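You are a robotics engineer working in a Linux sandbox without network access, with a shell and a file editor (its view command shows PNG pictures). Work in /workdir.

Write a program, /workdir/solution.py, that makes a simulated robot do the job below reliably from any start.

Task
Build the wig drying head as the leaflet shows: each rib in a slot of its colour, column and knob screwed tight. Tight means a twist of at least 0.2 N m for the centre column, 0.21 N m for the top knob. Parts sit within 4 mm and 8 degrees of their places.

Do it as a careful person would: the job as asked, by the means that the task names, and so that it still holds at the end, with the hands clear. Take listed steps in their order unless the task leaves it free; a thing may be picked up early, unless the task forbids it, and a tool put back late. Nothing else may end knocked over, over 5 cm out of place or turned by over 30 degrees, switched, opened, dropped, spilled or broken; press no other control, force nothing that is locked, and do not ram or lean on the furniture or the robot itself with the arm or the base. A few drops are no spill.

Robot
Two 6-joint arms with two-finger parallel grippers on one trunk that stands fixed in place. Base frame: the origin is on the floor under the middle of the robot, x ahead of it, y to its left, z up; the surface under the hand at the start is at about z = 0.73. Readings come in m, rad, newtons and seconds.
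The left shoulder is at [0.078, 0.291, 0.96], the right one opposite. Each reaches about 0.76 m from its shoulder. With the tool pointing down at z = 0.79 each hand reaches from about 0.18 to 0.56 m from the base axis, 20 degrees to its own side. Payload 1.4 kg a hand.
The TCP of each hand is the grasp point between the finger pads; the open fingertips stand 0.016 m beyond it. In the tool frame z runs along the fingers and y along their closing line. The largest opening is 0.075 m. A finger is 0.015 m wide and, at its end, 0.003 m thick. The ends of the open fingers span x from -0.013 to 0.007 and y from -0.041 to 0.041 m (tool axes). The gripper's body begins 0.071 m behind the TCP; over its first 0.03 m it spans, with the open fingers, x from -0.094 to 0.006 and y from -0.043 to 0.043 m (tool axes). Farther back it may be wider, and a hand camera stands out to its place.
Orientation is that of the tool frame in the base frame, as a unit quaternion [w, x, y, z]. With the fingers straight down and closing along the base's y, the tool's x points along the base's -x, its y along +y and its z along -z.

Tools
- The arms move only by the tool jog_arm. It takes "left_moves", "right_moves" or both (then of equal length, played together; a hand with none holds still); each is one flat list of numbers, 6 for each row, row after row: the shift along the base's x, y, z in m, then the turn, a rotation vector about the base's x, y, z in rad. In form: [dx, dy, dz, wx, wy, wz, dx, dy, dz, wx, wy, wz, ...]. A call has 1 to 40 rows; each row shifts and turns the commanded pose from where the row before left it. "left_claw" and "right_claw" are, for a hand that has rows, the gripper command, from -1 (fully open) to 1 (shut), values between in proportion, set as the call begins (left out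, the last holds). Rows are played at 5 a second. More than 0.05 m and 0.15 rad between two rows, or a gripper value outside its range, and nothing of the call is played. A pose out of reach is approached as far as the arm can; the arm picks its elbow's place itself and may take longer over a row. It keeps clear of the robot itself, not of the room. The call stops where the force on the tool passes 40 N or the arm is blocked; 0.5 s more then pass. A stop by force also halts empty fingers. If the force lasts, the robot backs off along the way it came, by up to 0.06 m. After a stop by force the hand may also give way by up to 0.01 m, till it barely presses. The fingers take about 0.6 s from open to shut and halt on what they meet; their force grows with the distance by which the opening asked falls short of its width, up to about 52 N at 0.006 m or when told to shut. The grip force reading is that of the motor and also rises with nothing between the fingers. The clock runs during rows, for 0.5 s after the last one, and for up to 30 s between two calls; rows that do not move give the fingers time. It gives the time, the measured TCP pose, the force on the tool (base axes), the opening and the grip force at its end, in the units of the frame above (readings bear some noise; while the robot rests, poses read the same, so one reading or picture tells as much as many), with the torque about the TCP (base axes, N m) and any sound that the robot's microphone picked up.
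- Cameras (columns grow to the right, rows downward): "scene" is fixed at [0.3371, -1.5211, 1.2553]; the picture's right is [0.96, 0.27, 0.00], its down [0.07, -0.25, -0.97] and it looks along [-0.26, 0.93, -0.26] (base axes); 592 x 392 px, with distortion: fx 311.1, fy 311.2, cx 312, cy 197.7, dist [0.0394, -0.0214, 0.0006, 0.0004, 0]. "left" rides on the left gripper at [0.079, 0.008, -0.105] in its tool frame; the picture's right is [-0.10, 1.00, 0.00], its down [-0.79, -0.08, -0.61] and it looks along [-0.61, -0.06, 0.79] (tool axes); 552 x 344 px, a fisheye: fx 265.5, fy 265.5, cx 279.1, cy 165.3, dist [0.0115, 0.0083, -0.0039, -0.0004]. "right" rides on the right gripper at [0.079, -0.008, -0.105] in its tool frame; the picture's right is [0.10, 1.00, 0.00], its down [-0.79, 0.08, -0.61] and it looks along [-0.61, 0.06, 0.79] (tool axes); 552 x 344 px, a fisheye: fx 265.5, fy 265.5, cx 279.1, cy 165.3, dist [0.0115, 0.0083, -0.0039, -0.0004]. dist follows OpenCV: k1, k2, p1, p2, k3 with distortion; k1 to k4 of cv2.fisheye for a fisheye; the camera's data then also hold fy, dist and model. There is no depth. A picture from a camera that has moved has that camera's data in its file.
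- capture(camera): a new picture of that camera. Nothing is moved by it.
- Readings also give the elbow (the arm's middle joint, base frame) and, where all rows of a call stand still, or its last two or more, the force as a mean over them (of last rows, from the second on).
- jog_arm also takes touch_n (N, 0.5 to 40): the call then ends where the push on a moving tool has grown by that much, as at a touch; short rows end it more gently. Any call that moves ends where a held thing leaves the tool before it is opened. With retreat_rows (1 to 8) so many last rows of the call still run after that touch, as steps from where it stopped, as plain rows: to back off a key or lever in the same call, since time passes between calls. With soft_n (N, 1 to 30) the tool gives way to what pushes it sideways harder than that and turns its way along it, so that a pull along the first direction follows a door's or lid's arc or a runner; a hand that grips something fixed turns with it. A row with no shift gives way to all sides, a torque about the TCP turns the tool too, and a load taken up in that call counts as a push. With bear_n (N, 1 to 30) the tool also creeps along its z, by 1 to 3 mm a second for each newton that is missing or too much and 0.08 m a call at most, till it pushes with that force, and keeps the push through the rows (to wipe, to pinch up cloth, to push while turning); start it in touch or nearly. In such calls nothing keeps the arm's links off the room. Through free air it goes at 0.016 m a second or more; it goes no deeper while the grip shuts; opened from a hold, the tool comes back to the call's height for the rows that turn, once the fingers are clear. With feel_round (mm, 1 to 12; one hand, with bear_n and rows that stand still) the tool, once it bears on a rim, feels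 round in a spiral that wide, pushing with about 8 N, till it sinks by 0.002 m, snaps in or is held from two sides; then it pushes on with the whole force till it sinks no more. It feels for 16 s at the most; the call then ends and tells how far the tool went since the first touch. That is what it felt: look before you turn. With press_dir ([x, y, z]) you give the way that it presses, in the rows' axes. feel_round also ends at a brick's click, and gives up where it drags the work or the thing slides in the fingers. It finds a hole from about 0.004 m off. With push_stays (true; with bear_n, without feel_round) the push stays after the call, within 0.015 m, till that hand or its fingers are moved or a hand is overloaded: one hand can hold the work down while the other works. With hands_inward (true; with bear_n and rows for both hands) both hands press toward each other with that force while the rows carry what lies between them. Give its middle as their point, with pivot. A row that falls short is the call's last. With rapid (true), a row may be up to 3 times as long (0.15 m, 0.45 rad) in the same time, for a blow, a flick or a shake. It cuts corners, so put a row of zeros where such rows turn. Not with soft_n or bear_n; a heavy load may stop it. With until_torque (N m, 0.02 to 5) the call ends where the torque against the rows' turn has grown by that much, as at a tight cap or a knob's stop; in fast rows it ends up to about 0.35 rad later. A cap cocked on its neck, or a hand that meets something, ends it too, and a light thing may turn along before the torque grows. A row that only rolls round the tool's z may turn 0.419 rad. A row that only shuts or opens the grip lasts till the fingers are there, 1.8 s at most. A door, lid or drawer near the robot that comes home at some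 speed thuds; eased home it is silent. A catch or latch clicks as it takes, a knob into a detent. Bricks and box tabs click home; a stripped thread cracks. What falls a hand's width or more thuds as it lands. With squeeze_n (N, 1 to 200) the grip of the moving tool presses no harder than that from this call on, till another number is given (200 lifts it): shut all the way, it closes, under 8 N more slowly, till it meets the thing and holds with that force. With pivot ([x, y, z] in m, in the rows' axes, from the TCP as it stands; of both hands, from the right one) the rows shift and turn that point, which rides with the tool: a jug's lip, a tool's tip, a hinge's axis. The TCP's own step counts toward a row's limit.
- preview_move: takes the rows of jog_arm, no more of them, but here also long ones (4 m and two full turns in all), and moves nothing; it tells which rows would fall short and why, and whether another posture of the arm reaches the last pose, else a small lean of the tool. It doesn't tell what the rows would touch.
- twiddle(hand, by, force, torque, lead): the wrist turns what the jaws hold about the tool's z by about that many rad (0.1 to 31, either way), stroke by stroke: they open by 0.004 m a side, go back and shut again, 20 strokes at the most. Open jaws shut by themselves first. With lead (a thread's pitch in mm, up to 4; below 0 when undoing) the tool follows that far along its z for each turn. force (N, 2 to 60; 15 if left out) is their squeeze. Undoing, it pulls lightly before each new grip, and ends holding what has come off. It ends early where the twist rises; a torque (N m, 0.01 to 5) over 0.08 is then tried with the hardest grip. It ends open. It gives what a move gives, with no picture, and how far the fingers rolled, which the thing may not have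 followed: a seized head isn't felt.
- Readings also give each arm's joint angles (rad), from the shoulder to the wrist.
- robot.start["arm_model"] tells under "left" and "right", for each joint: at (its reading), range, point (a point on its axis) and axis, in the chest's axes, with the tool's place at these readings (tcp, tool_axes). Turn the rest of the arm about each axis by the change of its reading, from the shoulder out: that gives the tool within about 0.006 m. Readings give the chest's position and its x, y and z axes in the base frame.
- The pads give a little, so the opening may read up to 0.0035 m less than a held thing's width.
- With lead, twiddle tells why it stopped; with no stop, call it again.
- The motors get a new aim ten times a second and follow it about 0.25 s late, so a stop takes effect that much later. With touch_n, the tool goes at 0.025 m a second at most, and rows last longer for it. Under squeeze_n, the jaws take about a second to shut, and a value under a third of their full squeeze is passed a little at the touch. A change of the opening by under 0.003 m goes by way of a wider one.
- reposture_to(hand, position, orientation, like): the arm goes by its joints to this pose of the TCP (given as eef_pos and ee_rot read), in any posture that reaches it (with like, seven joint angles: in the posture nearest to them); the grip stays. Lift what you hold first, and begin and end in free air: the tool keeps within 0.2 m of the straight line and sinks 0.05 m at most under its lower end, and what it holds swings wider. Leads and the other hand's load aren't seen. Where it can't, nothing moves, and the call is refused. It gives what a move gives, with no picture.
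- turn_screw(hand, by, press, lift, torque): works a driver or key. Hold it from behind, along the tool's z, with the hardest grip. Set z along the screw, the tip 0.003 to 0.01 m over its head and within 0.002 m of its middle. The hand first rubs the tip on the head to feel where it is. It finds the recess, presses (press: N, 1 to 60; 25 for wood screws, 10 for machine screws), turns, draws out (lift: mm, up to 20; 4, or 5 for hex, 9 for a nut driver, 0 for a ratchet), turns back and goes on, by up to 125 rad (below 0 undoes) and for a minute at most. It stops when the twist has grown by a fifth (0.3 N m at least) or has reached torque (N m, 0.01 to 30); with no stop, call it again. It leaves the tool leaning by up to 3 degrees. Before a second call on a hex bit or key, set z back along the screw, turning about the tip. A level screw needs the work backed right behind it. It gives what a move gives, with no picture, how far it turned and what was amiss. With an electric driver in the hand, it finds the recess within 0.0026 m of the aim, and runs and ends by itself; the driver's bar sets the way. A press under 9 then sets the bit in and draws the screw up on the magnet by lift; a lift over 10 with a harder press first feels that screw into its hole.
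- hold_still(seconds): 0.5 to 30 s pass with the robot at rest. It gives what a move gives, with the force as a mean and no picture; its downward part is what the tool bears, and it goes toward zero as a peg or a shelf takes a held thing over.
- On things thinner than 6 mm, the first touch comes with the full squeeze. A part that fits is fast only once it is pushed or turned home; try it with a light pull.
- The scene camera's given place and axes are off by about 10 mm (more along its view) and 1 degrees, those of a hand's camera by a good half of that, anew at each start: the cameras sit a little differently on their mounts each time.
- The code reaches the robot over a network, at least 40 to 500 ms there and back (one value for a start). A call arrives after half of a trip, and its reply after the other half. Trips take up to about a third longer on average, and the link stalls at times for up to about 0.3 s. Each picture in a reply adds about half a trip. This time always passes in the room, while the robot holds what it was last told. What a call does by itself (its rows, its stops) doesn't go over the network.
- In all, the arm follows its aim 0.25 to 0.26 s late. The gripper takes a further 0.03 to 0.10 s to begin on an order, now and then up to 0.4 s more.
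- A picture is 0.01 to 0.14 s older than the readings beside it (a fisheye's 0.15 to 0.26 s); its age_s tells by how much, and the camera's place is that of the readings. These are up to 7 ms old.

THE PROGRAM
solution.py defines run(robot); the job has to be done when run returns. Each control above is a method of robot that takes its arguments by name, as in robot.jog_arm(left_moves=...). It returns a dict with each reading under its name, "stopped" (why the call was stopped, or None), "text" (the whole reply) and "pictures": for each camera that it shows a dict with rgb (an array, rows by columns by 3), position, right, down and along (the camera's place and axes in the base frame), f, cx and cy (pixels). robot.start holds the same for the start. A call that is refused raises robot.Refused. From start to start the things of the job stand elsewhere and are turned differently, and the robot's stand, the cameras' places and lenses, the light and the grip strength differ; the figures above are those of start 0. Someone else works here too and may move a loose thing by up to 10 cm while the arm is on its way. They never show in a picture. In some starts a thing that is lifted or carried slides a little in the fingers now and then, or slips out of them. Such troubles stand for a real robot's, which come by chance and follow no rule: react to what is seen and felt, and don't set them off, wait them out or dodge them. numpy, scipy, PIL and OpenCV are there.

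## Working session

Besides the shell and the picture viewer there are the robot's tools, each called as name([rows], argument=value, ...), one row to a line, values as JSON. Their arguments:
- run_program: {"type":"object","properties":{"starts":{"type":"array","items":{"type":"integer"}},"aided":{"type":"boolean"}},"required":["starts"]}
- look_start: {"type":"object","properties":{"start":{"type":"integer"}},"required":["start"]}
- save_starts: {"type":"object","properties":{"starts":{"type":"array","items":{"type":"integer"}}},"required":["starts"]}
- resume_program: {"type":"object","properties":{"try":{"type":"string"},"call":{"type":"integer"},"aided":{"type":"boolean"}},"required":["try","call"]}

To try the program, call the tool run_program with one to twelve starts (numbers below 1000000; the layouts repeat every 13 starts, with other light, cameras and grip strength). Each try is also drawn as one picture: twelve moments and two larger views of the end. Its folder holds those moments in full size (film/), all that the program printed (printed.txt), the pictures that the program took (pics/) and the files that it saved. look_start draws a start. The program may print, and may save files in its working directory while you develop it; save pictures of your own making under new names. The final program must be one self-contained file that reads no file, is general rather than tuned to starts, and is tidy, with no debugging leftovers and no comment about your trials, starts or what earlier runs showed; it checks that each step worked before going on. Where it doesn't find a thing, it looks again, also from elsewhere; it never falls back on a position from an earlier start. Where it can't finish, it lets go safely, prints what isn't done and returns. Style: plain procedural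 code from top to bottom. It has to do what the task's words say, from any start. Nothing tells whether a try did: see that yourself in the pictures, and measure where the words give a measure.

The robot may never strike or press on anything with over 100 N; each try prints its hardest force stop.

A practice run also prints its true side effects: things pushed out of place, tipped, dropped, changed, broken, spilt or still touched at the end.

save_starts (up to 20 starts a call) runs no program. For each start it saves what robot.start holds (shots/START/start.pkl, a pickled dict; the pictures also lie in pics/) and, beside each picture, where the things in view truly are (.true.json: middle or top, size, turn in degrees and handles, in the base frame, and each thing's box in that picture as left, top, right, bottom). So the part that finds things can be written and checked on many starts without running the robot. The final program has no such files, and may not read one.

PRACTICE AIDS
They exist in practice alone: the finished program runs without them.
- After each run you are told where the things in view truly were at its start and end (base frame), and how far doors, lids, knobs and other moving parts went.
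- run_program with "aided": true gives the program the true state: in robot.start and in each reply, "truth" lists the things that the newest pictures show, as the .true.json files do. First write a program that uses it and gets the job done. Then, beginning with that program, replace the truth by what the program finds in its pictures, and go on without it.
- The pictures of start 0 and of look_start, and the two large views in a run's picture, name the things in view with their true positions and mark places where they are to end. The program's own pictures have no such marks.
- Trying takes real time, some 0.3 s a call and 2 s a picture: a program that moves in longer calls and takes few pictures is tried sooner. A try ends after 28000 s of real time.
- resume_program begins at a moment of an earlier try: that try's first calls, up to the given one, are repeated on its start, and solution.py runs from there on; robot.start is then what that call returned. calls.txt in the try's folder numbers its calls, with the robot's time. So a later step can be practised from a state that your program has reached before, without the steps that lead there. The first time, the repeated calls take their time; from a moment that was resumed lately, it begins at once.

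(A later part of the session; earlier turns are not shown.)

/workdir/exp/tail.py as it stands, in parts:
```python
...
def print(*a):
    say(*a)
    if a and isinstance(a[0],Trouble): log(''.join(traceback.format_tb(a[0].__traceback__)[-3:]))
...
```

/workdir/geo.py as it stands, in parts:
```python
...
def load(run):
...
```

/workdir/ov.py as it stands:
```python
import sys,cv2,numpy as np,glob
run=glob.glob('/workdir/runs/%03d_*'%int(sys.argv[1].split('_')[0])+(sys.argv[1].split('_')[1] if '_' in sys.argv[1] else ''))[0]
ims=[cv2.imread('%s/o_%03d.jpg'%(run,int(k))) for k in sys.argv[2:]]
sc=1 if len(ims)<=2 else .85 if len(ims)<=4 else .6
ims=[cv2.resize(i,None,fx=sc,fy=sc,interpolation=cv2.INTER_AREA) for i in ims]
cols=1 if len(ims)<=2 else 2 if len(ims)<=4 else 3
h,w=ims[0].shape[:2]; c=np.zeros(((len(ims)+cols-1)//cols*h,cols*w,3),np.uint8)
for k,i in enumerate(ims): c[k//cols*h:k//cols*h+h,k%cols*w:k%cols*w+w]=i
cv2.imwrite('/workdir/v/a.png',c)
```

```bash
cd /workdir; cat lg.sh lg2.sh; cat g3.py; ls runs | tail -12; ./lg2.sh 31_101 745 800 170 | head -120
```

```text
#!/bin/bash
# lg.sh run from to [width]
d=$(ls -d /workdir/runs/$(printf %03d ${1%%_*})_*$([[ $1 == *_* ]] && echo start${1##*_}) | head -1)
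grep -v "^  File\|^    [a-z~^]\|^$" $d/log.txt | awk -v a=$2 -v b=$3 '$1>=a && $1<=b' | sed -E 's/ \| (left|right) joints allow[^|]*//g; s/(left|right) joints allow[^|]*//; s/; (pu|ye|pi)[0-9]+\b//g; s/ +/ /g; s/jog_arm //' | cut -c1-${4:-170}
#!/bin/bash
# very compact log: lg2.sh run from to [width]
./lg.sh $1 $2 $3 400 | sed -E 's/; (hold|knob|crow|dish|slee|colu|foot) [0-9]+( e\[[^]]*\])?//g; s/fing [0-9]+; //; s/\.[0-9]* /  /g; s/\.[0-9]*\]/]/g; s/ +/ /g; s/\[ /[/g' | grep -v "> \(pick\|close_in\|watch\|install\|let_go\)" | cut -c1-${4:-100}
exec(open('dev.py').read())
np.set_printoptions(precision=0)
data=pickle.load(open('/tmp/g1.pkl','rb'))
for key in [(k,'left') for k in ('100','102','103','104','105','106')]:
    R=[r for r in data[key] if r['lead'].any()]; s=key[0]
    for k in range(0,len(R),14):
        c=R[k:k+14]; o=np.median([r['J']@(r['aim']-r['q']-r['lead']) for r in c],0)*1e3
        s+=' | %d:%s'%(c[0]['n'],' '.join('%d'%round(v) for v in o))
    print(s)
029_start2
029_start3
029_start4
029_start5
031_start100
031_start101
031_start102
031_start103
031_start104
031_start105
031_start106
031_start107
 745 1556 look l purp 95 e[-2 1 0]; pink 89 e[-1 0 1]; yell 72 e[-1 1 1]; hub 79 e[-2 1 -0]; pink 74 e[-2 0 0]; purp 63 e[-2 0 0]; yell 91 e[-2 0 1]; purp 95 e[-1 -0 1]
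 745 1556 standing [0 -0 0] lean 0.1
 745 1556 done 14 crown clock 1556 cpu 352 real 2692
 746 1563 l 11 [252 403 787] F [-0 -0 3 ] op 45 
 747 1563 look l fing 84
 748 1565 l 2 [244 412 762] F [0 -0 2] op 45 
 749 1565 look l fing 87
 750 1567 l 2 [240 417 745] F [0 -4 5] op 46 
 751 1568 l 1 [240 416 746] F [-3 -1 3] op 46 
 752 1569 l 1 [242 416 746] F [-2 -2 4] op 45 
 753 1571 l 1 [246 419 745] F [-1 -0 3] op 28 
 754 1572 l 1 [245 420 745] F [0 -1 1] op 28 
 755 1573 l 3 [250 420 768] F [-0 -1 -2] op 28 
 755 1573 > mount left knob
 755 1573 > rest right
 756 1576 r 9 [297 -314 1036] F [-0 1 -2 ] op 75 
 757 1584 l 31 [320 30 986] F [0 1 1] op 28 
 758 1592 r 11 [262 -105 1056] F [1 0 2] op 75 
 759 1592 look r purp 97 e[-2 1 1]; pink 79 e[-2 0 1]; yell 85 e[-1 1 1]; purp 63 e[-1 1 1]; pink 92 e[-2 1 0]; purp 82 e[-2 -0 1]; yell 23 e[-3 0 1]
 760 1592 look l purp 75 e[-2 1 1]; pink 82 e[-2 1 1]; yell 79 e[-1 1 1]; purp 94 e[-1 1 1]; hub 91 e[-2 2 0]; purp 83 e[-3 1 1]; purp 89 e[-2 1 1]
 760 1592 > thread_in left knob
 761 1598 l 4 [319 39 979] F [2 -2 1] op 28 
 762 1598 look r purp 97 e[-2 1 1]; pink 79 e[-2 1 1]; yell 85 e[-1 1 1]; purp 63 e[-2 1 1]; pink 88 e[-2 1 0]; purp 86 e[-2 1 1]; yell 19 e[-3 1 1]
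 763 1598 look l purp 74 e[-2 1 1]; pink 86 e[-2 1 1]; yell 87 e[-1 1 1]; purp 80 e[-1 2 1]; hub 93 e[-2 2 0]; purp 62 e[-3 1 1]; purp 86 e[-2 1 1]
 764 1602 l 2 [320 40 979] F [2 -0 0] op 28 
 764 1602 want [2 0 19] is [2 2 17] lean 7.2
 765 1605 l 8 [321 41 974] F [1 -1 3] op 28 
 765 1605 want [2 0 10] is [2 1 11] lean 7.7
 766 1606 l 4 [321 35 972] F [-2 4 3] op 28 
 766 1606 want [-2 0 9] is [-2 2 9] lean 7.3
 767 1609 l 11 [322 34 969] F [-3 4 1] op 28 
 767 1609 want [-1 0 6] is [-1 2 7] lean 0.4
 767 1609 > push_home left knob
 767 1609 standing [-1 2 7] lean 0.4
 768 1610 l 1 [323 35 969] F [2 -0 9] op 28 
 768 1610 standing [-0 0 7] lean 0.6
 769 1610 look r purp 91 e[-2 2 1]; pink 86 e[-2 1 1]; yell 86 e[-1 1 1]; purp 68 e[-1 1 1]; pink 91 e[-2 1 0]; purp 88 e[-2 1 1]; yell 25 e[-3 1 1]
 769 1610 standing [-0 0 9 ] lean 0.7
 770 1618 l 27 [322 34 969] F [4 0 9] op 28 
 770 1618 standing [-1 1 8] lean 0.8
 771 1627 l 40 [322 34 968] F [3 0 8] op 26 
 771 1627 standing [-1 2 7] lean 1.3
 772 1627 look r purp 93 e[-2 2 1]; pink 80 e[-1 1 1]; yell 86 e[-1 0 1]; purp 63 e[-1 1 1]; pink 87 e[-2 1 0]; purp 87 e[-1 1 1]; yell 22 e[-3 1 1]
 772 1627 standing [-1 2 8] lean 1.2
 772 1627 > lift_out left knob
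 773 1629 l 1 [322 33 970 ] F [-0 1 -1] op 26 
 773 1629 standing [-1 2 10] lean 1.7
 774 1630 l 2 [321 33 970] F [1 -0 -5] op 26 
 775 1632 l 3 [316 33 971] F [9 -2 -1] op 27 
 776 1632 look r purp 93 e[1 2 -2]; pink 88 e[1 -0 -0]; yell 90 e[2 0 -1]; purp 91 e[2 1 -1]; pink 94 e[1 1 -3]; yell 50 e[1 1 -0]; purp 92 e[2 -0 -0]
 777 1632 look l purp 72 e[1 1 -2]; pink 86 e[2 0 -0]; yell 64 e[2 -0 -1]; purp 78 e[2 0 -1]; hub 91 e[0 1 -1]; purp 81 e[1 1 -1]; purp 94 e[1 0 -0]
 778 1643 l 33 [319 33 969] F [0 -0 2] op 27 
 778 1643 > push_home left knob
 778 1643 standing [1 -3 2] lean 1.5
 779 1644 l 2 [316 33 970] F [5 -2 6] op 27 
 779 1644 standing [1 -0 2] lean 0.8
 780 1644 look r purp 89 e[1 2 -2]; pink 83 e[2 0 -0]; yell 4 e[4 2 -1]; pink 95 e[0 2 -2]; purp 100 e[0 0 -0]; purp 2 e[6 -2 -1]; yell 19 e[4 3 -0]
 780 1644 standing [3 -3 7] lean 0.7
 781 1652 l 26 [320 30 968] F [5 -0 9] op 27 
 781 1652 standing [-0 -5 5] lean 0.7
 782 1652 look r purp 91 e[-1 4 1]; pink 86 e[-1 1 1]; yell 92 e[1 4 1]; pink 95 e[-2 4 0]; purp 86 e[-2 1 1]; purp 1 e[4 0 1]; yell 2 e[1 4 1]
 782 1652 standing [-0 -5 5] lean 0.8
 783 1662 l 40 [320 30 967] F [5 1 9] op 27 
 783 1662 standing [-0 -5 4] lean 0.6
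 784 1662 look r purp 95 e[-1 5 1]; pink 79 e[-1 1 1]; yell 85 e[0 4 1]; pink 95 e[-2 5 0]; purp 88 e[-2 1 1]; purp 1 e[5 0 1]; yell 3 e[1 5 1]
 784 1662 standing [5 -5 6] lean 0.9
 784 1662 > lift_out left knob
 785 1665 l 1 [320 29 968] F [2 -0 1] op 27 
 785 1665 standing [4 -5 7] lean 0.6
 786 1666 l 2 [320 30 969] F [-1 0 -8] op 27 
 787 1668 l 3 [325 31 969] F [-5 2 -6 ] op 27 
 788 1668 look r purp 96 e[-3 5 -0]; pink 81 e[-3 2 -1]; yell 90 e[-1 4 -0]; pink 93 e[-4 5 -1]; purp 89 e[-4 1 -1]; purp 2 e[3 0 -1]; yell 15 e[-1 5 -1]
 789 1668 look l purp 50 e[-3 5 -0]; pink 55 e[-2 2 -1]; yell 68 e[-1 4 -1]; purp 77 e[-1 1 -1]; hub 41 e[-3 3 -1]; purp 91 e[-3 2 -1]; purp 7 e[-0 3 -0]
 790 1679 l 29 [313 30 970] F [5 0 5] op 27 
 790 1679 > push_home left knob
 790 1679 standing [1 7 5] lean 3.9
 791 1680 l 1 [313 30 970] F [-1 4 3] op 27 
 791 1680 standing [1 7 4] lean 3.7
 792 1680 look r purp 94 e[4 6 -3]; pink 84 e[4 2 -0]; yell 82 e[5 5 -3]; purp 59 e[6 2 -1]; pink 53 e[2 7 -5]; purp 97 e[4 2 -0]; yell 29 e[6 5 -1]
 792 1680 standing [0 3 9] lean 1.9
 793 1688 l 28 [321 29 967] F [7 1 8] op 27 
 793 1688 standing [-3 -3 6] lean 2.0
 794 1688 look r purp 91 e[0 8 1]; pink 85 e[-1 3 1]; yell 82 e[1 6 0]; purp 60 e[2 2 1]; pink 66 e[-3 9 0]; yell 33 e[-0 6 1]; purp 97 e[-2 2 1]
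 794 1688 standing [-3 -2 6] lean 2.0
 795 1699 l 40 [321 28 967] F [5 2 8] op 27 
 796 1700 l 1 [321 28 967] F [5 0 8] op 27 
 796 1700 standing [-4 -2 6] lean 1.8
 797 1700 look r purp 95 e[0 10 1]; pink 78 e[-2 3 1]; yell 78 e[2 7 0]; purp 60 e[2 3 1]; pink 55 e[-3 10 0]; purp 94 e[-2 3 1]; yell 23 e[-0 7 1]
 797 1700 standing [1 -0 8] lean 1.6
 797 1700 > lift_out left knob
 798 1703 l 1 [321 27 968] F [4 -1 2] op 27 
 798 1703 standing [0 -0 9] lean 2.0
 799 1704 l 2 [321 27 969] F [2 -0 -3] op 27 
 800 1705 l 4 [324 22 969] F [-4 4 -5] op 27 
```

```bash
cd /workdir; cat > t1.py <<'E'
import pickle,glob,sys,numpy as np
np.set_printoptions(precision=1,suppress=True)
for s in ('101','103','106','107'):
    out=[]
    for p in sorted(glob.glob(f'runs/031_start{s}/pic_*.pkl')):
        n=int(p[-7:-4]); tr=pickle.load(open(p,'rb'))[1]
        d={u['name']:u for u in tr}
        k=[u for u in tr if 'knob' in u['name']]
        c=[u for u in tr if 'crown' in u['name']]
        if k and k[0]['centre'][2]>.94 and k[0]['centre'][2]<.965: out.append('%d:%.1f/%.1f y%s'%(n,k[0]['centre'][2]*1e3,c[0]['centre'][2]*1e3 if c else 0,k[0].get('turn',k[0].get('yaw'))))
    print(s,' '.join(out[:14]))
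print(tr[0].keys())
E
python3 t1.py; ./lg.sh 31_106 640 900 140 | grep -n "screw_home" ; ./lg.sh 31_106 0 1900 140 | grep -A70 "screw_home knob" | grep -v look | cut -c1-120
```

```text
101 769:958.0/935.0 y56.0 772:958.0/935.0 y47.0 776:959.0/936.0 y47.0 777:959.0/936.0 y46.0 780:959.0/936.0 y46.0 782:958.0/935.0 y48.0 784:958.0/935.0 y48.0 788:959.0/936.0 y44.0 789:959.0/936.0 y44.0 792:960.0/937.0 y47.0 794:958.0/935.0 y48.0 797:958.0/935.0 y47.0 801:960.0/937.0 y44.0 802:959.0/937.0 y44.0
103 505:961.0/935.0 y60.0 513:961.0/935.0 y60.0 521:961.0/935.0 y59.0 537:961.0/935.0 y59.0 545:961.0/935.0 y60.0 562:962.0/935.0 y60.0 570:961.0/935.0 y60.0 578:958.0/935.0 y59.0 582:958.0/935.0 y59.0 584:958.0/935.0 y59.0 586:958.0/935.0 y59.0 589:958.0/935.0 y59.0 591:958.0/935.0 y59.0 623:950.0/935.0 y25.0
106 742:961.0/935.0 y113.0 750:959.0/935.0 y112.0 752:958.0/935.0 y112.0 756:958.0/935.0 y112.0 759:958.0/935.0 y112.0 761:958.0/935.0 y112.0 790:950.0/935.0 y63.0
107 520:961.0/935.0 y-152.0 528:961.0/935.0 y-152.0 536:961.0/935.0 y-152.0 544:961.0/935.0 y-152.0 552:961.0/935.0 y-152.0 560:961.0/935.0 y-151.0
dict_keys(['name', 'centre', 'size', 'yaw', 'tilt', 'foot_top_z'])
188: 756 1649 > screw_home knob
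 756 1649 > screw_home knob
 756 1649 > rest right
 757 1656 r 13 [ 298.9 -320.9 1034.4] F [-1.5 2.3 -1.8] op 75.0 
 758 1661 l 17 [ 325.8 27. 1001.9] F [-1. -0.7 -2.5] op 52.6 
 760 1663 l 3 [325.2 26.6 968. ] F [ 2. -3.1 1.8] op 52.6 
 762 1666 l 3 [324.7 26.9 966.2] F [ 0. -0.1 0.9] op 52.6 
 763 1672 l 19 [324.8 27. 966.2] F [ 3.9 -5. 2.3] op 29.3 Tz 0.09 g 14 
 763 1672 standing [0.2 0.2 5.4] lean 0.4
 764 1676 l 16 [325. 27.5 965.7] F [ 4.2 -3.5 1.4] op 52.1 
 765 1682 l 19 [323.6 26.2 964.4] F [0. 0.1 0.8] op 29.2 Tz 0.06 g 15 
 765 1682 standing [0.2 0.2 4.7] lean 0.4
 766 1686 l 16 [326.3 27. 963.3] F [ 2.2 -2.2 0.8] op 52.4 
 767 1692 l 19 [323.3 26.3 963.3] F [ 2.6 -3.8 2. ] op 27.7 Tz 0.07 g 11 
 767 1692 standing [0.2 0.2 3.9] lean 0.4
 768 1696 l 16 [324.2 28.9 962.6] F [ 1.8 -0.8 0.9] op 51.7 
 769 1702 l 19 [323.1 25.8 961.9] F [-0.1 0.2 -0.1] op 28.0 Tz 0.05 g 15 
 769 1702 standing [0.2 0.2 3.2] lean 0.4
 770 1706 l 16 [325.4 28.4 962.5] F [ 2. -0.4 -0.7] op 52.3 
 771 1712 l 19 [322.5 25.5 961.5] F [ 4.4 -4.8 1.1] op 29.3 Tz 0.09 g 16 
 771 1712 standing [0.2 0.2 2.4] lean 0.4
 772 1716 l 16 [325.1 29.1 961.1] F [ 3.8 -2.1 1.5] op 52.1 
 773 1722 l 20 [322.5 25.5 960.7] F [ 1.9 -2.9 1.2] op 29.3 Tz 0.09 g 17 
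 773 1722 standing [0.2 0.2 1.7] lean 0.4
 774 1726 l 16 [324.2 29. 960.9] F [ 5.7 -2.8 1.5] op 52.4 
 775 1732 l 19 [322.2 25.4 960.8] F [ 3.7 -6.4 2.5] op 28.8 Tz 0.11 g 15 
 775 1732 standing [0.2 0.2 0.9] lean 0.4
 776 1736 l 16 [325.3 28.3 960.5] F [ 3.1 -1.5 1.3] op 52.0 
 777 1742 l 19 [323. 25.4 960.6] F [ 2.5 -3.3 1.5] op 27.5 Tz 0.13 g 15 
 777 1742 standing [0.2 0.2 0.2] lean 0.4
 778 1746 l 16 [325.4 28.5 960.5] F [ 4.2 -3.5 3.2] op 51.2 
 779 1752 l 19 [323.2 25.9 960.6] F [ 2.1 -4.5 3.4] op 28.2 Tz 0.13 g 15 
 779 1752 standing [0.2 0.2 0. ] lean 0.4
 780 1756 l 16 [324.8 29. 960.8] F [ 5.1 -3.1 1.8] op 52.3 
 781 1762 l 19 [322.5 25.9 960.3] F [-0.1 0.1 1. ] op 29.2 Tz 0.22 g 16 
 782 1765 l 10 [328.8 26.6 959.8] F [ 6.5 -6. 3.2] op 52.0 
 783 1771 l 15 [322.3 27.2 959.2] F [ 5.7 -5.2 3. ] op 27.7 Tz 0.24 g 19 
 784 1772 l 6 [325.3 27.8 959.1] F [ 4.1 -3.9 1.5] op 51.9 
 785 1778 l 15 [322.4 26.9 959. ] F [ 0.3 -0.6 0.3] op 27.7 Tz 0.14 g 22 
 786 1780 l 6 [326.2 26.2 959.6] F [ 2.3 -4.5 2.2] op 51.9 
 787 1784 l 15 [319.1 32.5 958.3] F [-0.4 1.7 0.3] op 28.4 Tz 0.38 g 31 
 787 1784 the knob is tight: 0.32 N m
 788 1786 l 2 [316.6 32.5 959.2] F [ 1.4 -0.8 1.1] op 51.8 Tz 0.05 g 0 
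 789 1787 l 3 [311. 35.1 991.2] F [-4. 4.1 -2.9] op 51.8 
 790 1787 done 16 screw knob clock 1787 cpu 445 real 3132
 790 1787 Traceback (most recent call last):
 790 1787 
```

```bash
cd /workdir; cat > t1.py <<'E'
import pickle,glob,sys,numpy as np
np.set_printoptions(precision=1,suppress=True)
for s in ('101','103','106','107'):
    out=[]
    for p in sorted(glob.glob(f'runs/031_start{s}/pic_*.pkl')):
        n=int(p[-7:-4]); tr=pickle.load(open(p,'rb'))[1]
        k=[u for u in tr if 'knob' in u['name']]
        c=[u for u in tr if 'crown' in u['name']]
        if k and c and k[0]['centre'][2]>.94 and k[0]['centre'][2]<.965: out.append('%d:%s t%s'%(n,((np.array(k[0]['centre'])-c[0]['centre'])*1e3).round().astype(int),k[0]['tilt']))
    print(s,' '.join(out[:12]))
for s in ('100','101','102','103','104','105','106','107'):
    out=[]
    for p in sorted(glob.glob(f'runs/031_start{s}/pic_*.pkl')):
        n=int(p[-7:-4]); tr=pickle.load(open(p,'rb'))[1]
        k=[u for u in tr if 'column' in u['name']]
        c=[u for u in tr if 'hub' in u['name']]
        if k and c and k[0]['centre'][2]>.892 and k[0]['centre'][2]<.906: out.append('%d:%s t%s'%(n,((np.array(k[0]['centre'])-c[0]['centre'])*1e3-[0,0,74]).round().astype(int),k[0]['tilt']))
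    print(s,' '.join(out[:12]))
E
python3 t1.py; ./lg.sh 31_107 512 545 100 | grep -v "look"; ./lg.sh 31_107 512 530 400 | grep look | grep -o "^ *[0-9]* \|\(knob\|colu\|crow\) [0-9]* e\[[^]]*\]" | tr '\n' ' '
```

```text
101 769:[-1  0 23] t0 772:[-1  0 23] t0 776:[-1  0 23] t2 777:[-1  0 23] t1 780:[-1 -1 23] t1 782:[-1  0 23] t0 784:[ 0 -1 23] t0 788:[-1 -1 23] t1 789:[-1  0 23] t1 792:[-2 -1 23] t2 794:[-1 -1 23] t0 797:[-1 -1 23] t0
103 505:[-2 -4 26] t3 513:[ 0 -3 26] t2 521:[ 1 -4 26] t3 537:[ 2 -6 26] t3 545:[-3 -4 26] t3 562:[-1 -5 27] t3 570:[-1 -4 26] t3 578:[-1 -1 23] t0 582:[-1  0 23] t0 584:[-1  0 23] t0 586:[-1  0 23] t0 589:[-1  0 23] t0
106 742:[-1  1 26] t3 750:[ 0 -2 24] t5 752:[ 0 -2 23] t0 756:[ 0 -2 23] t0 759:[ 0 -2 23] t0 761:[ 0 -2 23] t0 790:[ 2 -1 15] t0
107 520:[-4  3 26] t2 528:[-2  4 26] t4 536:[-3  1 26] t5 544:[-2  1 26] t1 552:[-6  2 26] t4 560:[ 0  6 26] t4
100 128:[0 0 5] t0 132:[0 0 5] t0 135:[0 0 5] t0 137:[0 0 5] t0
101 136:[ 8 -8 13] t7 137:[ 8 -8 13] t7 142:[ -9 -11  13] t7 143:[ -9 -11  13] t7 146:[0 1 5] t0 150:[0 1 5] t0 153:[0 1 5] t0 155:[0 1 5] t0 776:[-2  1  1] t1 777:[-2  1  1] t1 792:[-3  0  0] t2 801:[ 2 -1  0] t2
102 128:[ -9 -12  14] t6 131:[0 0 5] t0 135:[0 0 5] t0 138:[0 0 5] t0 140:[0 0 5] t0
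103 147:[ 9 -7 14] t7 148:[ 9 -7 14] t7 153:[-11   1  14] t7 154:[-11   1  14] t7 172:[ 0 -1  5] t0 176:[ 0 -1  5] t0 179:[ 0 -1  5] t0 181:[ 0 -1  5] t0
104 133:[ -9 -11  14] t7 134:[ -9 -11  14] t7 137:[0 1 5] t0 141:[0 1 5] t0 144:[0 1 5] t0 146:[0 1 5] t0
105 117:[ 8 -9 14] t7 118:[ 8 -9 14] t7 121:[0 0 5] t0 125:[0 0 5] t0 128:[0 0 5] t0 130:[0 0 5] t0
106 163:[  7 -10  13] t7 164:[  7 -10  13] t7 169:[ -8 -12  13] t7 170:[ -8 -12  13] t7 173:[0 0 5] t0 177:[1 0 5] t0 180:[1 0 5] t0 182:[1 0 5] t0
107 171:[0 0 5] t0 175:[0 0 5] t0 178:[0 0 5] t0 180:[0 0 5] t0
 512 1113 r 11 [ 285.6 -60.5 1049.7] F [2.2 0. 2.9] op 75.0 
 514 1113 > thread_in left knob
 515 1116 l 2 [312.8 40.1 984.2] F [ 5. -4.2 2.9] op 28.7 
 518 1126 l 27 [315.8 41. 973.1] F [-4. 2.6 1.1] op 28.7 
 518 1126 > push_home left knob
 518 1126 standing [-2.5 -0.7 7.3] lean 0.7
 519 1127 l 2 [314.5 40.2 973. ] F [ 2.1 -1.5 5.5] op 28.7 
 519 1127 standing [-1.2 -1.2 7.3] lean 0.1
 520 1127 standing [-3. -5.1 12.9] lean 0.8
 520 1127 > lift_out left knob
 521 1129 l 1 [315. 40.7 973.4] F [-2. 1.1 -1.7] op 28.7 
 521 1129 standing [-3.6 -4.9 13.3] lean 0.9
 522 1130 l 1 [315.8 40.4 979.2] F [-2.1 1.6 -3.3] op 28.7 
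 523 1131 l 3 [321.3 40.3 979.6] F [ 4.2 -4.5 2.5] op 28.7 
 526 1139 l 26 [315.9 41.2 972.2] F [-2.5 4. 3. ] op 28.7 
 526 1139 > push_home left knob
 526 1139 standing [-1.1 0.1 7.4] lean 0.5
 527 1140 l 2 [315.8 41.3 972.3] F [ 2.1 -1.2 6.6] op 28.7 
 527 1140 standing [-1.1 0.1 7.5] lean 0.4
 528 1140 standing [-4.7 -3.1 12.8] lean 1.5
 528 1140 > lift_out left knob
 529 1142 l 1 [316.2 41.6 972.7] F [-1.1 2.5 -1.1] op 28.7 
 529 1142 standing [-5.1 -2.8 13.2] lean 1.6
 530 1143 l 1 [316.8 41.8 977.9] F [-1.8 2.1 -1.1] op 28.7 
 531 1144 l 3 [315.4 31.3 976.2] F [-3.4 3.8 -3. ] op 28.1 
 534 1152 l 25 [316.8 39.8 972.4] F [ 1.7 -2. 4.3] op 28.7 
 534 1152 > push_home left knob
 534 1152 standing [-1.6 2. 8.3] lean 0.5
 535 1153 l 2 [315.5 38.3 971.6] F [-1.3 2.4 6.7] op 28.4 
 535 1153 standing [0.4 1.5 7.4] lean 0.5
 536 1153 standing [-1.6 -2.6 12.4] lean 2.6
 536 1153 > lift_out left knob
 537 1155 l 1 [315.7 38.8 972.5] F [-0.4 0.3 2.1] op 28.4 
 537 1155 standing [-2. -2.5 13.3] lean 2.6
 538 1156 l 1 [316.7 39.3 976.3] F [-2.4 2.2 -3. ] op 28.4 
 539 1157 l 4 [320.7 34.2 977.6] F [-1.4 1.3 0.5] op 28.4 
 542 1165 l 25 [315.6 38.3 972.7] F [ 3.5 -2.5 5.7] op 28.4 
 542 1165 > push_home left knob
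 542 1165 standing [1.2 1.5 7.2] lean 0.9
 543 1166 l 3 [317.1 39.6 971.9] F [-1.5 2.1 5. ] op 28.4 
 543 1166 standing [-0.9 2.2 6.4] lean 0.9
 544 1166 standing [-3.3 -3. 12. ] lean 0.9
 544 1166 > lift_out left knob
 545 1168 l 1 [317.1 39.2 973. ] F [-2.3 0.6 -0.3] op 28.4 
 545 1168 standing [-2.9 -2.7 13.1] lean 0.7
 513  colu 89 e[-2 2 1] crow 70 e[-3 1 -0] knob 83 e[-3 1 1]  514  colu 79 e[-3 2 1] crow 81 e[-3 1 -0] knob 75 e[-0 -1 -4]  516  colu 90 e[-3 2 1] crow 83 e[-3 1 -0] knob 85 e[-2 2 2]  517  colu 70 e[-3 2 1] crow 90 e[-3 1 -0] knob 94 e[ 0 -1 -4]  520  colu 89 e[-3 2 1] crow 96 e[-3 1 0] knob 87 e[-3 3 1]  524  colu 86 e[-3 2 1] crow 91 e[-3 2 0] knob 86 e[-2 5 1]  525  colu 87 e[-3 2 1] crow 96 e[-3 1 0] knob 98 e[-0 -1 -3]  528  colu 87 e[-3 2 1] crow 96 e[-3 1 0] knob 90 e[-2 2 1] 
```

```bash
cd /workdir; ./lg.sh 31_104 122 138 400 | sed -E 's/; (hold|knob|crow|dish|slee) [0-9]+( e\[[^]]*\])?//g' | cut -c1-150; python3 ov.py 31_107 516 517 >/dev/null; cat cr.py
```

```text
 122 263 r 14 [316. 34. 946.8] F [3.2 3.9 0.8] op 23.9 
 122 263 > watch left column foot
 123 268 l 9 [260.4 142.7 981.8] F [ 2.7 -1.3 1.6] op 74.5 
 124 268 look l fing 83; hub 87 e[-2 0 1]; colu 93 e[-2 -0 1]
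 125 268 look r fing 86; hub 89 e[-2 -0 1]; colu 93 e[-2 -1 1]
 125 268 > thread_in right column
 126 272 r 3 [328.8 23.4 941.8] F [2.5 3. 1.8] op 23.9 
 127 272 look l fing 82; foot 69 e[-2 -1 1]; hub 84 e[-2 0 1]; colu 88 e[-2 0 1]
 128 272 look r fing 84; hub 87 e[-2 -0 1]; colu 95 e[-2 0 1]
 129 281 r 27 [315.6 33.1 939.5] F [1.2 1.1 5.3] op 23.9 
 129 281 > push_home right column
 129 281 standing [-0.4 1. 11.9] lean 0.7
 129 281 > lift_out right column
 130 282 r 1 [316. 32.9 940.1] F [4.1 4.4 2.7] op 23.9 
 130 282 standing [-0.1 0.2 12.4] lean 0.9
 131 283 r 2 [314. 30. 942.5] F [-1.1 -0.5 -2.3] op 23.9 
 132 284 r 3 [305.8 19. 942.2] F [4.1 4.7 1.3] op 23.9 
 133 284 look l fing 79; foot 46 e[-2 -1 1]; hub 92 e[-2 -0 1]; colu 94 e[-3 -0 2]
 134 284 look r fing 80; hub 82 e[-2 -0 1]; colu 92 e[-3 -0 2]
 135 293 r 27 [317.1 33.9 931.7] F [-3.7 -5. -0.4] op 23.9 
 135 293 > push_home right column
 135 293 standing [-0.5 1.1 4.1] lean 0.3
 136 294 r 2 [317.8 33. 931.3] F [-3.1 -4.2 2.9] op 23.9 
 136 294 standing [-0.9 -0.2 3.7] lean 0.2
 137 294 look l fing 77; hub 93 e[-3 -0 1]; colu 91 e[-2 -2 0]
 137 294 standing [-0.4 -0.6 4.3] lean 0.2
 138 296 r 1 [317.7 33.3 932.6] F [-0.5 1.4 -1.7] op 23.9 
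"""cr.py run n:thing:x,y,z ... -> zoomed crops"""
exec(open('dev.py').read())
ims=[]
for a in sys.argv[2:]:
    n,name,p,*w=a.split(':'); w=int(w[0]) if w else 50
    hand,pic,tr=load_look(sys.argv[1],int(n)); v=blind_view(hand)
    t=S['held'][name] if name in HANDS else named(name)[0]
    u,vv=project(v,put(pose(t),np.array([eval(p)])*MM))[0]
    im=cv2.getRectSubPix(np.ascontiguousarray(pic['rgb'][:,:,::-1]),(2*w,2*w),(float(u),float(vv)))
    im=cv2.resize(im,(560,560),interpolation=cv2.INTER_CUBIC)[::-1,::-1]
    ims.append((255*(im/255.)**.55).astype(np.uint8))
tile(ims,min(len(ims),3))
```

View /workdir/v/a.png

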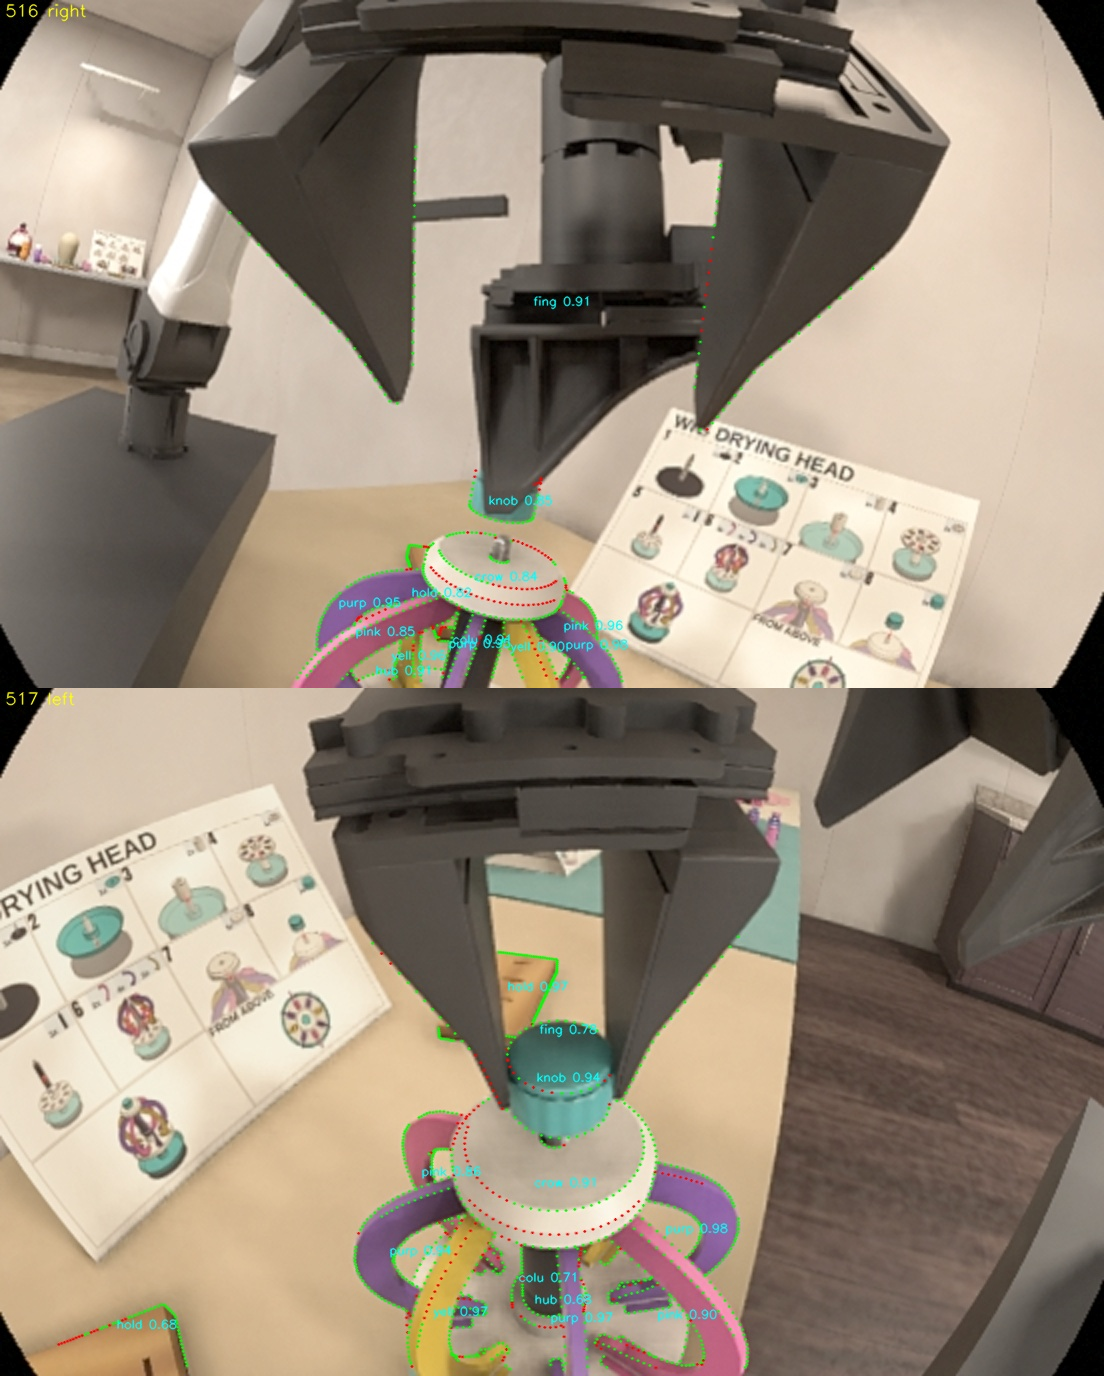

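```bash
cd /workdir; cat src/b_vision.py
```

```text
# ---------------------------------------------------------------- pictures

# log(red / green) and log(blue / green) against the table's colour, and their spread
CHROMA = {"teal": (-.85, .2, .4), "purple": (.22, .68, .24), "pink": (.62, .53, .24), "yellow": (.1, -.7, .3),
          "wood": (.18, -.19, .12), "white": (-.05, .15, .13), "black": (-.07, .19, .2)}


def blind_view(hand):
    """A hand camera's view as the filter expects it, without a picture."""
    return dict(S["lens"][hand], eye=pose(S["camera"][hand]))


def view_of(hand, picture):
    soft = cv2.GaussianBlur((picture["rgb"].astype(np.float32) / 255) ** 2.2, (0, 0), .6)
    view = dict(blind_view(hand), light=soft)
    if hand not in S["table_colour"]:
        spots = np.array([(x, y, TABLE) for x in np.arange(.3, .62, .01) for y in np.arange(-.15, .3, .01)])
        spots = spots[shows(view, spots, obstacles_to_sight())]
        S["table_colour"][hand] = np.median(sample(soft, project(view, spots)), 0) ** (1 / 2.2) + .01
    view["tint"] = np.log((soft ** (1 / 2.2) + .01) / S["table_colour"][hand])
    return view


def bend(view, angle):
    return np.polyval(list(view["k"][::-1]) + [1], angle * angle)


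def project(view, P):
    X = (P - view["eye"][:3, 3]) @ view["eye"][:3, :3]
    r = np.hypot(X[..., 0], X[..., 1]) + 1e-12
    angle = np.arctan2(r, X[..., 2])
    return X[..., :2] * (angle * bend(view, np.minimum(angle, 1.3)) / r)[..., None] * view["f"] + view["centre"]


def rays(view, uv):
    m = (uv - view["centre"]) / view["f"]
    angle = bent = norm(m, axis=-1) + 1e-12
    for _ in range(6):
        angle = bent / bend(view, angle)
    return np.c_[m * (np.sin(angle) / bent)[:, None], np.cos(angle)] @ view["eye"][:3, :3].T



def in_picture(view, uv):
    return ((uv > 3) & (uv < view["size"] - 4)).all(-1) & (norm((uv - view["centre"]) / view["f"], axis=-1) < 1.08)


def sample(image, uv):
    n = uv.size // 2
    m = np.zeros((n // 500 + 1, 500, 2), np.float32)
    m.reshape(-1, 2)[:n] = uv.reshape(-1, 2)
    values = cv2.remap(image, m, None, cv2.INTER_LINEAR, borderMode=cv2.BORDER_REPLICATE)
    return values.reshape((-1,) + image.shape[2:])[:n].reshape(uv.shape[:-1] + image.shape[2:])


def likeness(view, colour):
    """How much each pixel looks like the colour, from 0 to 1."""
    if colour not in view:
        tint = view["tint"]
        bright = np.exp(tint.mean(2))
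        red, blue = tint[..., 0] - tint[..., 1], tint[..., 2] - tint[..., 1]
        if colour == "any":
            like = np.ones_like(bright)
        elif colour == "table":
            like = np.exp(-np.hypot(red / .12, blue / .075) ** 4) * np.clip((bright - .25) / .15, 0, 1)
        else:
            off = np.hypot(red - CHROMA[colour][0], blue - CHROMA[colour][1]) / CHROMA[colour][2]
            lit = {"black": (.75 - bright) / .25, "white": (bright - .42) / .12}.get(colour, (bright - .08) / .12)
            like = np.exp(-(off / 1.5) ** 4) * np.clip(lit, 0, 1) * (1 - likeness(view, "table"))
        view[colour] = like.astype(np.float32)
    return view[colour]


TRUNK = hull([(x, y, z) for x in (-60, 165) for y in (-430, 430) for z in (795, 850)])


def obstacles_to_sight(things=None):
    solids = [(np.eye(4), TRUNK)]
    for hand in HANDS:
        T = pose(S["tool"][hand])
        solids += [(T, p) for p in gripper_shape(S["arm"][hand]["opening"])[1]]
    for thing in S["things"] if things is None else things:
        solids += [(pose(thing), p) for p in thing["shape"] if "planes" in p]
    return solids


def shows(view, P, solids):
    """Which points lie in the picture with nothing in front of them."""
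    eye = view["eye"][:3, 3]
    seen = in_picture(view, project(view, P))
    middles = np.array([put(T, piece["middle"]) for T, piece in solids]) - eye
    radii = np.array([piece["radius"] for _, piece in solids])
    ahead = np.clip(unit(P - eye) @ middles.T, 0, norm(P - eye, axis=1)[:, None])
    close = (middles ** 2).sum(1) - 2 * ahead * (unit(P - eye) @ middles.T) + ahead ** 2 < radii ** 2
    for (T, piece), near in zip(solids, close.T):
        k = np.flatnonzero(seen & near)
        if not len(k):
            continue
        back = inv(T)
        Q, e, planes = put(back, P[k]), put(back, eye), piece["planes"]
        a, b = Q @ planes[:, :3].T + planes[:, 3], planes[:, :3] @ e + planes[:, 3]
        t = a / np.where(a == b, 1e-12, a - b)
        enter = np.maximum(np.where(b <= a, t, 0).max(1, initial=0), .002 / norm(e - Q, axis=1))
        leave = np.where(b > a, t, 1).min(1, initial=1)
        hit = enter < leave
        if hit.any() and "grid" in piece:
            steps = int(((leave - enter) * norm(e - Q, axis=1))[hit].max() / .002) + 2
            along = np.linspace(enter[hit], leave[hit], steps, axis=1)[..., None]
            hit[hit] = (distance(piece, Q[hit, None] + along * (e - Q[hit, None])) <= 0).any(1)
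        seen[k[hit]] = False
    return seen


def in_sight(view, thing):
    """The share of a thing that nothing else hides."""
    others = [t for t in S["things"] if not rides_on(t, thing)]
    return shows(view, put(pose(thing), thing["shape"][0]["edges"][::4, :3]) + UP * MM, obstacles_to_sight(others)).mean()


def outline(view, node, shape, solids):
    """The points of a shape's edges that the view should show, with their normals in the picture."""
    T = pose(node)
    eye = put(inv(T), view["eye"][:3, 3])
    rows, colours = [], []
    for piece in (p for p in shape if "edges" in p):
        edges = [piece["edges"]]
        for a, b in piece["walls"]:
            for s in (-1, 1):
                t = np.arctan2(eye[1], eye[0]) + s * np.arccos(min(1, a[0] / np.hypot(*eye[:2])))
                n = np.array([np.cos(t), np.sin(t), 0])
                edges.append(line(n * a[0] + UP * a[1], n * b[0] + UP * b[1], n, n))
        rows += edges
        colours += [piece["colour"]] * sum(map(len, edges))
    E = np.vstack(rows)
    P, n1, n2 = E[:, :3], E[:, 6:9], E[:, 9:12]
    far = norm(eye - P, axis=1)
    facing = np.c_[(n1 * (eye - P)).sum(1), (n2 * (eye - P)).sum(1)] / far[:, None]
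    face_px = np.where(facing > 0, facing * E[:, 12:] / far[:, None] * view["f"][0], 99).min(1)
    plain = (n1 == n2).all(1)
    crease = (facing > 0).all(1) & ~plain
    weight = np.select([plain, crease, (facing > 0).any(1)], [1, .5 * (face_px > 3), np.where(face_px > 2.5, 1, .4)])
    uv = project(view, put(T, P))
    along = project(view, put(T, P + E[:, 3:6] * MM)) - uv
    outside = put(T, P + unit(n1 + n2) * .6 * MM)
    normal = unit(along)[:, ::-1] * [1, -1]
    normal *= np.sign(((project(view, outside) - uv) * normal).sum(1))[:, None]
    keep = (weight > 0) & (norm(along, axis=1) * far > .25 * MM * view["f"][0])
    weight = weight * np.minimum(1, norm(along, axis=1) * 1.5)  # points that crowd together count less
    keep[keep] = shows(view, outside[keep], solids)
    return dict(node=node, P=P[keep], normal=normal[keep], weight=weight[keep], colour=np.array(colours)[keep],
                crease=crease[keep], rim=(~crease & (np.array(colours) == colours[0]))[keep])


def own_colour(view, edge, uv):
    """The likeness of pixels uv (one row for each edge point) to the colour of that point."""
    like = np.zeros(uv.shape[:-1])
    for colour in set(edge["colour"]):
        k = edge["colour"] == colour
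        like[k] = sample(likeness(view, colour), uv[k])
    return like


def filling(view, edge, shifts):
    """For shifts of an outline in the picture: how much more its colours show inside it than outside."""
    k = np.flatnonzero(edge["rim"])[::1 + edge["rim"].sum() // 120]
    uv = project(view, put(pose(edge["node"]), edge["P"][k]))
    score = np.zeros(len(shifts))
    for depth in (-3.5, -1.2, 1.2, 3.5) if len(k) else ():
        at = (uv + depth * edge["normal"][k])[:, None] + shifts
        score -= np.sign(depth) * own_colour(view, dict(colour=edge["colour"][k]), at).mean(0) / 2
    return score


def match_roughly(view, edge, reach):
    """Aims an outline's middle at the shift in the picture at which its colours fill it best."""
    steps = np.linspace(-reach, reach, 2 * int(np.clip(reach / 1.5, 1, 30)) + 1)
    shifts = np.stack(np.meshgrid(steps, steps), -1).reshape(-1, 2)
    score = filling(view, edge, shifts) * (1 - .15 * (shifts ** 2).sum(1) / reach ** 2)
    P = np.tile(edge["P"].sum(0) / max(len(edge["P"]), 1), (2, 1))
    return dict(node=edge["node"], P=P, normal=np.eye(2), weight=np.ones(2), good=1, score=score.max(),
                hit=project(view, put(pose(edge["node"]), P)) + shifts[np.argmax(score)])


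def match(view, edge, reach):
    """Aims each point of an outline at the best step in colour along its normal."""
    uv, n = project(view, put(pose(edge["node"]), edge["P"])), edge["normal"]
    steps = np.arange(-reach - 1.5, reach + 1.6, .5)
    at = uv[:, None] + steps[:, None] * n[:, None]
    light = sum(sample(view["light"], at + k * n[:, None, ::-1] * [.7, -.7]) for k in (-1, 0, 1)) / 3
    jump = norm(light[:, 4:] - light[:, :-4], axis=-1)
    peak = (jump[:, 1:-1] >= jump[:, :-2]) & (jump[:, 1:-1] > jump[:, 2:])
    a, b = light[:, 5:-1], light[:, 1:-5]
    contrast = (norm(a - b, axis=-1) / ((a + b).mean(-1) + .006)) ** 2
    inside, outside = (own_colour(view, edge, at[:, 3:-3] + side * n[:, None]) for side in (-1.8, 1.8))
    change = (inside - outside).clip(0) * ~edge["crease"][:, None]
    good = peak * contrast / (contrast + .058 - .05 * change) * (.1 + .6 * inside + .3 * change)
    i, k = np.arange(len(uv)), np.argmax(good * np.exp(-.5 * (steps[3:-3] / reach) ** 2), 1)
    before, top, after = jump[i, k], jump[i, k + 1], jump[i, k + 2]
    fine = .25 * (before - after) / np.minimum(before - 2 * top + after, -1e-6) * peak[i, k]
    edge["hit"], edge["good"] = uv + (steps[3:-3][k] + fine)[:, None] * n, good[i, k]


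def sensitivity(view, edge):
    """An outline's pixels, and how the filter's state moves them along their normals."""
    P = put(pose(edge["node"]), edge["P"])
    uv = project(view, P)
    if "slope" not in edge:
        slope = ((project(view, P[:, None] + np.eye(3) * 1e-5) - uv[:, None]) * edge["normal"][:, None]).sum(2) / 1e-5
        edge.update(slope=np.c_[slope, cross(P, slope)], twist=twist_of(edge["node"]) - twist_of(S["camera"][view["hand"]]))
    return uv, edge["slope"], edge["twist"]


def solve(view, edges, spread, robust=True):
    """One Gauss-Newton step of the filter's correction; gives the covariance after it."""
    H, g = np.zeros_like(S["P"]), np.zeros_like(S["x"])
    for edge in edges:
        uv, J, twist = sensitivity(view, edge)
        miss = edge["miss"] = ((uv - edge["hit"]) * edge["normal"]).sum(1)
        w = edge["weight"] * edge["good"] / (1 + robust * (miss / spread) ** 2) ** 2 / spread ** 2
        w /= 1 + edge["weight"].sum() / 60  # errors of the model are shared by neighbouring points
        weighed = J.T * w
        weighed -= np.outer(weighed.sum(1), w) / (w.sum() + 1 / .15 ** 2)  # blur may swell a whole outline
        H += twist.T @ (weighed @ J) @ twist
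        g += twist.T @ (weighed @ miss)
    P = np.linalg.solve(np.eye(len(g)) + S["P"] @ H, S["P"])
    S["x"] = P @ (H @ S["x"] - g)
    view["eye"] = pose(S["camera"][view["hand"]])
    return P


def fit(view, nodes, widest=90, guess=0):
    """Fits the nodes' outlines to the view. Gives them, the filter's correction and its covariance."""
    hand = view["hand"]
    S["x"] = 0 * S["x"] + guess
    view["eye"] = pose(S["camera"][hand])

    def outlines():
        solids = obstacles_to_sight()
        load = [(np.eye(4), TRUNK)] + [(pose(t), t["shape"][0]) for t in S["things"] if t is S["held"][hand]]
        found = [outline(view, n, n["shape"], solids) if "shape" in n else
                 outline(view, n, gripper_shape(S["arm"][hand]["opening"])[0], load) for n in nodes]
        return [e for e in found if e["weight"].sum() > 6]

    def unsure(edge):
        _, J, twist = sensitivity(view, edge)
        return np.sqrt(((J @ (twist @ P @ twist.T)) * J).sum(1).mean())

    edges, rough, P = outlines(), [], S["P"]
    for edge in sorted(edges, key=lambda e: ("shape" in e["node"], -e["weight"].sum())):
        if unsure(edge) > 2.2:
            middle = match_roughly(view, edge, min(3.5 * unsure(edge), widest))
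            rough += [middle] * int(middle["score"] > .2)
            P = solve(view, rough, 1.5, robust=False)
    edges = outlines() if rough else edges
    wide = [10] * int(max(map(unsure, edges), default=0) > 3)
    for reach in wide + [6, 4, 2.5, 2]:
        if reach == 2.5:
            edges = outlines()
        for edge in edges:
            match(view, edge, reach)
        for _ in range(2):
            P = solve(view, edges, max(.6, .4 * reach - .3))
    for edge in edges:
        rim = edge["weight"] * edge["rim"] + 1e-9
        edge["support"] = np.average(np.minimum(edge["good"] * 2, 1) * (np.abs(edge["miss"]) < 1.2), weights=rim)
    worth = sum(np.sum(e["weight"] * e["good"] * np.exp(-e["miss"] ** 2)) / np.sqrt(e["weight"].sum()) for e in edges)
    result = dict(edges=edges, x=S["x"], P=P, worth=worth, view=view)
    S["x"] = 0 * S["x"]
    view["eye"] = pose(S["camera"][hand])
    return result


def leak(view, edge):
    """How much of a thing's colour shows just outside its fitted outline, where there should be none."""
    heights = edge["hit"] @ edge["normal"].T
    outermost = edge["rim"] & (np.diag(heights) > heights.max(0) - 3)
    return own_colour(view, edge, edge["hit"] + 5 * edge["normal"])[outermost].sum() / max(outermost.sum(), 1)


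def foresee(hand, nodes):
    """The filter's covariance as it would be after a look at the nodes."""
    view, solids = blind_view(hand), obstacles_to_sight()
    edges = [outline(view, node, node["shape"], solids) for node in nodes]
    for edge in edges:
        edge.update(hit=project(view, put(pose(edge["node"]), edge["P"])), good=.7)
    return solve(view, [e for e in edges if e["weight"].sum() > 6], .6)


def accept(result):
    """Takes a fit over into the nodes, and notes in them how well the view bore them out."""
    for node in S["nodes"]:
        x = result["x"][node["at"]]
        if "bias" in node:
            node["bias"] = node["bias"] + x
        else:
            node["place"] = node["place"] @ frame(x[:3], rot(x[3:]))
    for edge in result["edges"]:
        edge["node"]["support"] = edge["support"]
    S["P"] = (result["P"] + result["P"].T) / 2
    result["view"]["eye"] = pose(S["camera"][result["view"]["hand"]])


def find_fingers(view):
    """Learns from the fingers how a hand's camera sits on its mount."""
    hand = view["hand"]
    guesses = np.zeros((5, len(S["x"])))
    guesses[:, S["camera"][hand]["at"].start + 2] = np.linspace(-.012, .012, 5)
    accept(max((fit(view, [S["tool"][hand]], guess=g) for g in guesses), key=lambda result: result["worth"]))


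def believe(view):
    """Corrects the filter by a view; where things fit badly, tries again with more doubt about them."""
    tool = S["tool"][view["hand"]]
    for thing in S["things"]:
        thing["support"] = None
    result = fit(view, [tool] + S["things"])
    poor = [e["node"] for e in result["edges"]
            if e["support"] < .55 and e["weight"].sum() > 25 and "shape" in e["node"]]
    if poor:
        sure = S["P"].copy()
        doubt(tool, 3, .6, add=True)
        for thing in poor:
            doubt(thing, *thing["play"], add=True)
        again = fit(view, [tool] + S["things"])
        if again["worth"] > result["worth"] + .8:
            result = again
        else:
            S["P"] = sure
    for edge in result["edges"]:
        edge["node"]["support"] = edge["support"]
    unseen = [e for e in result["edges"] if e["support"] <= .3]
    if unseen:
        result = fit(view, [e["node"] for e in result["edges"] if e["support"] > .3])
    accept(result)
    return result["edges"] + unseen


def backing(edges, thing):
    """How well fitted outlines bear out a thing and all that it carries; None if they show too little of it."""
    family = [e for e in edges if rides_on(e["node"], thing)]
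    weights = [e["weight"].sum() for e in family]
    return np.average([e["support"] for e in family], weights=weights) if family else None
```

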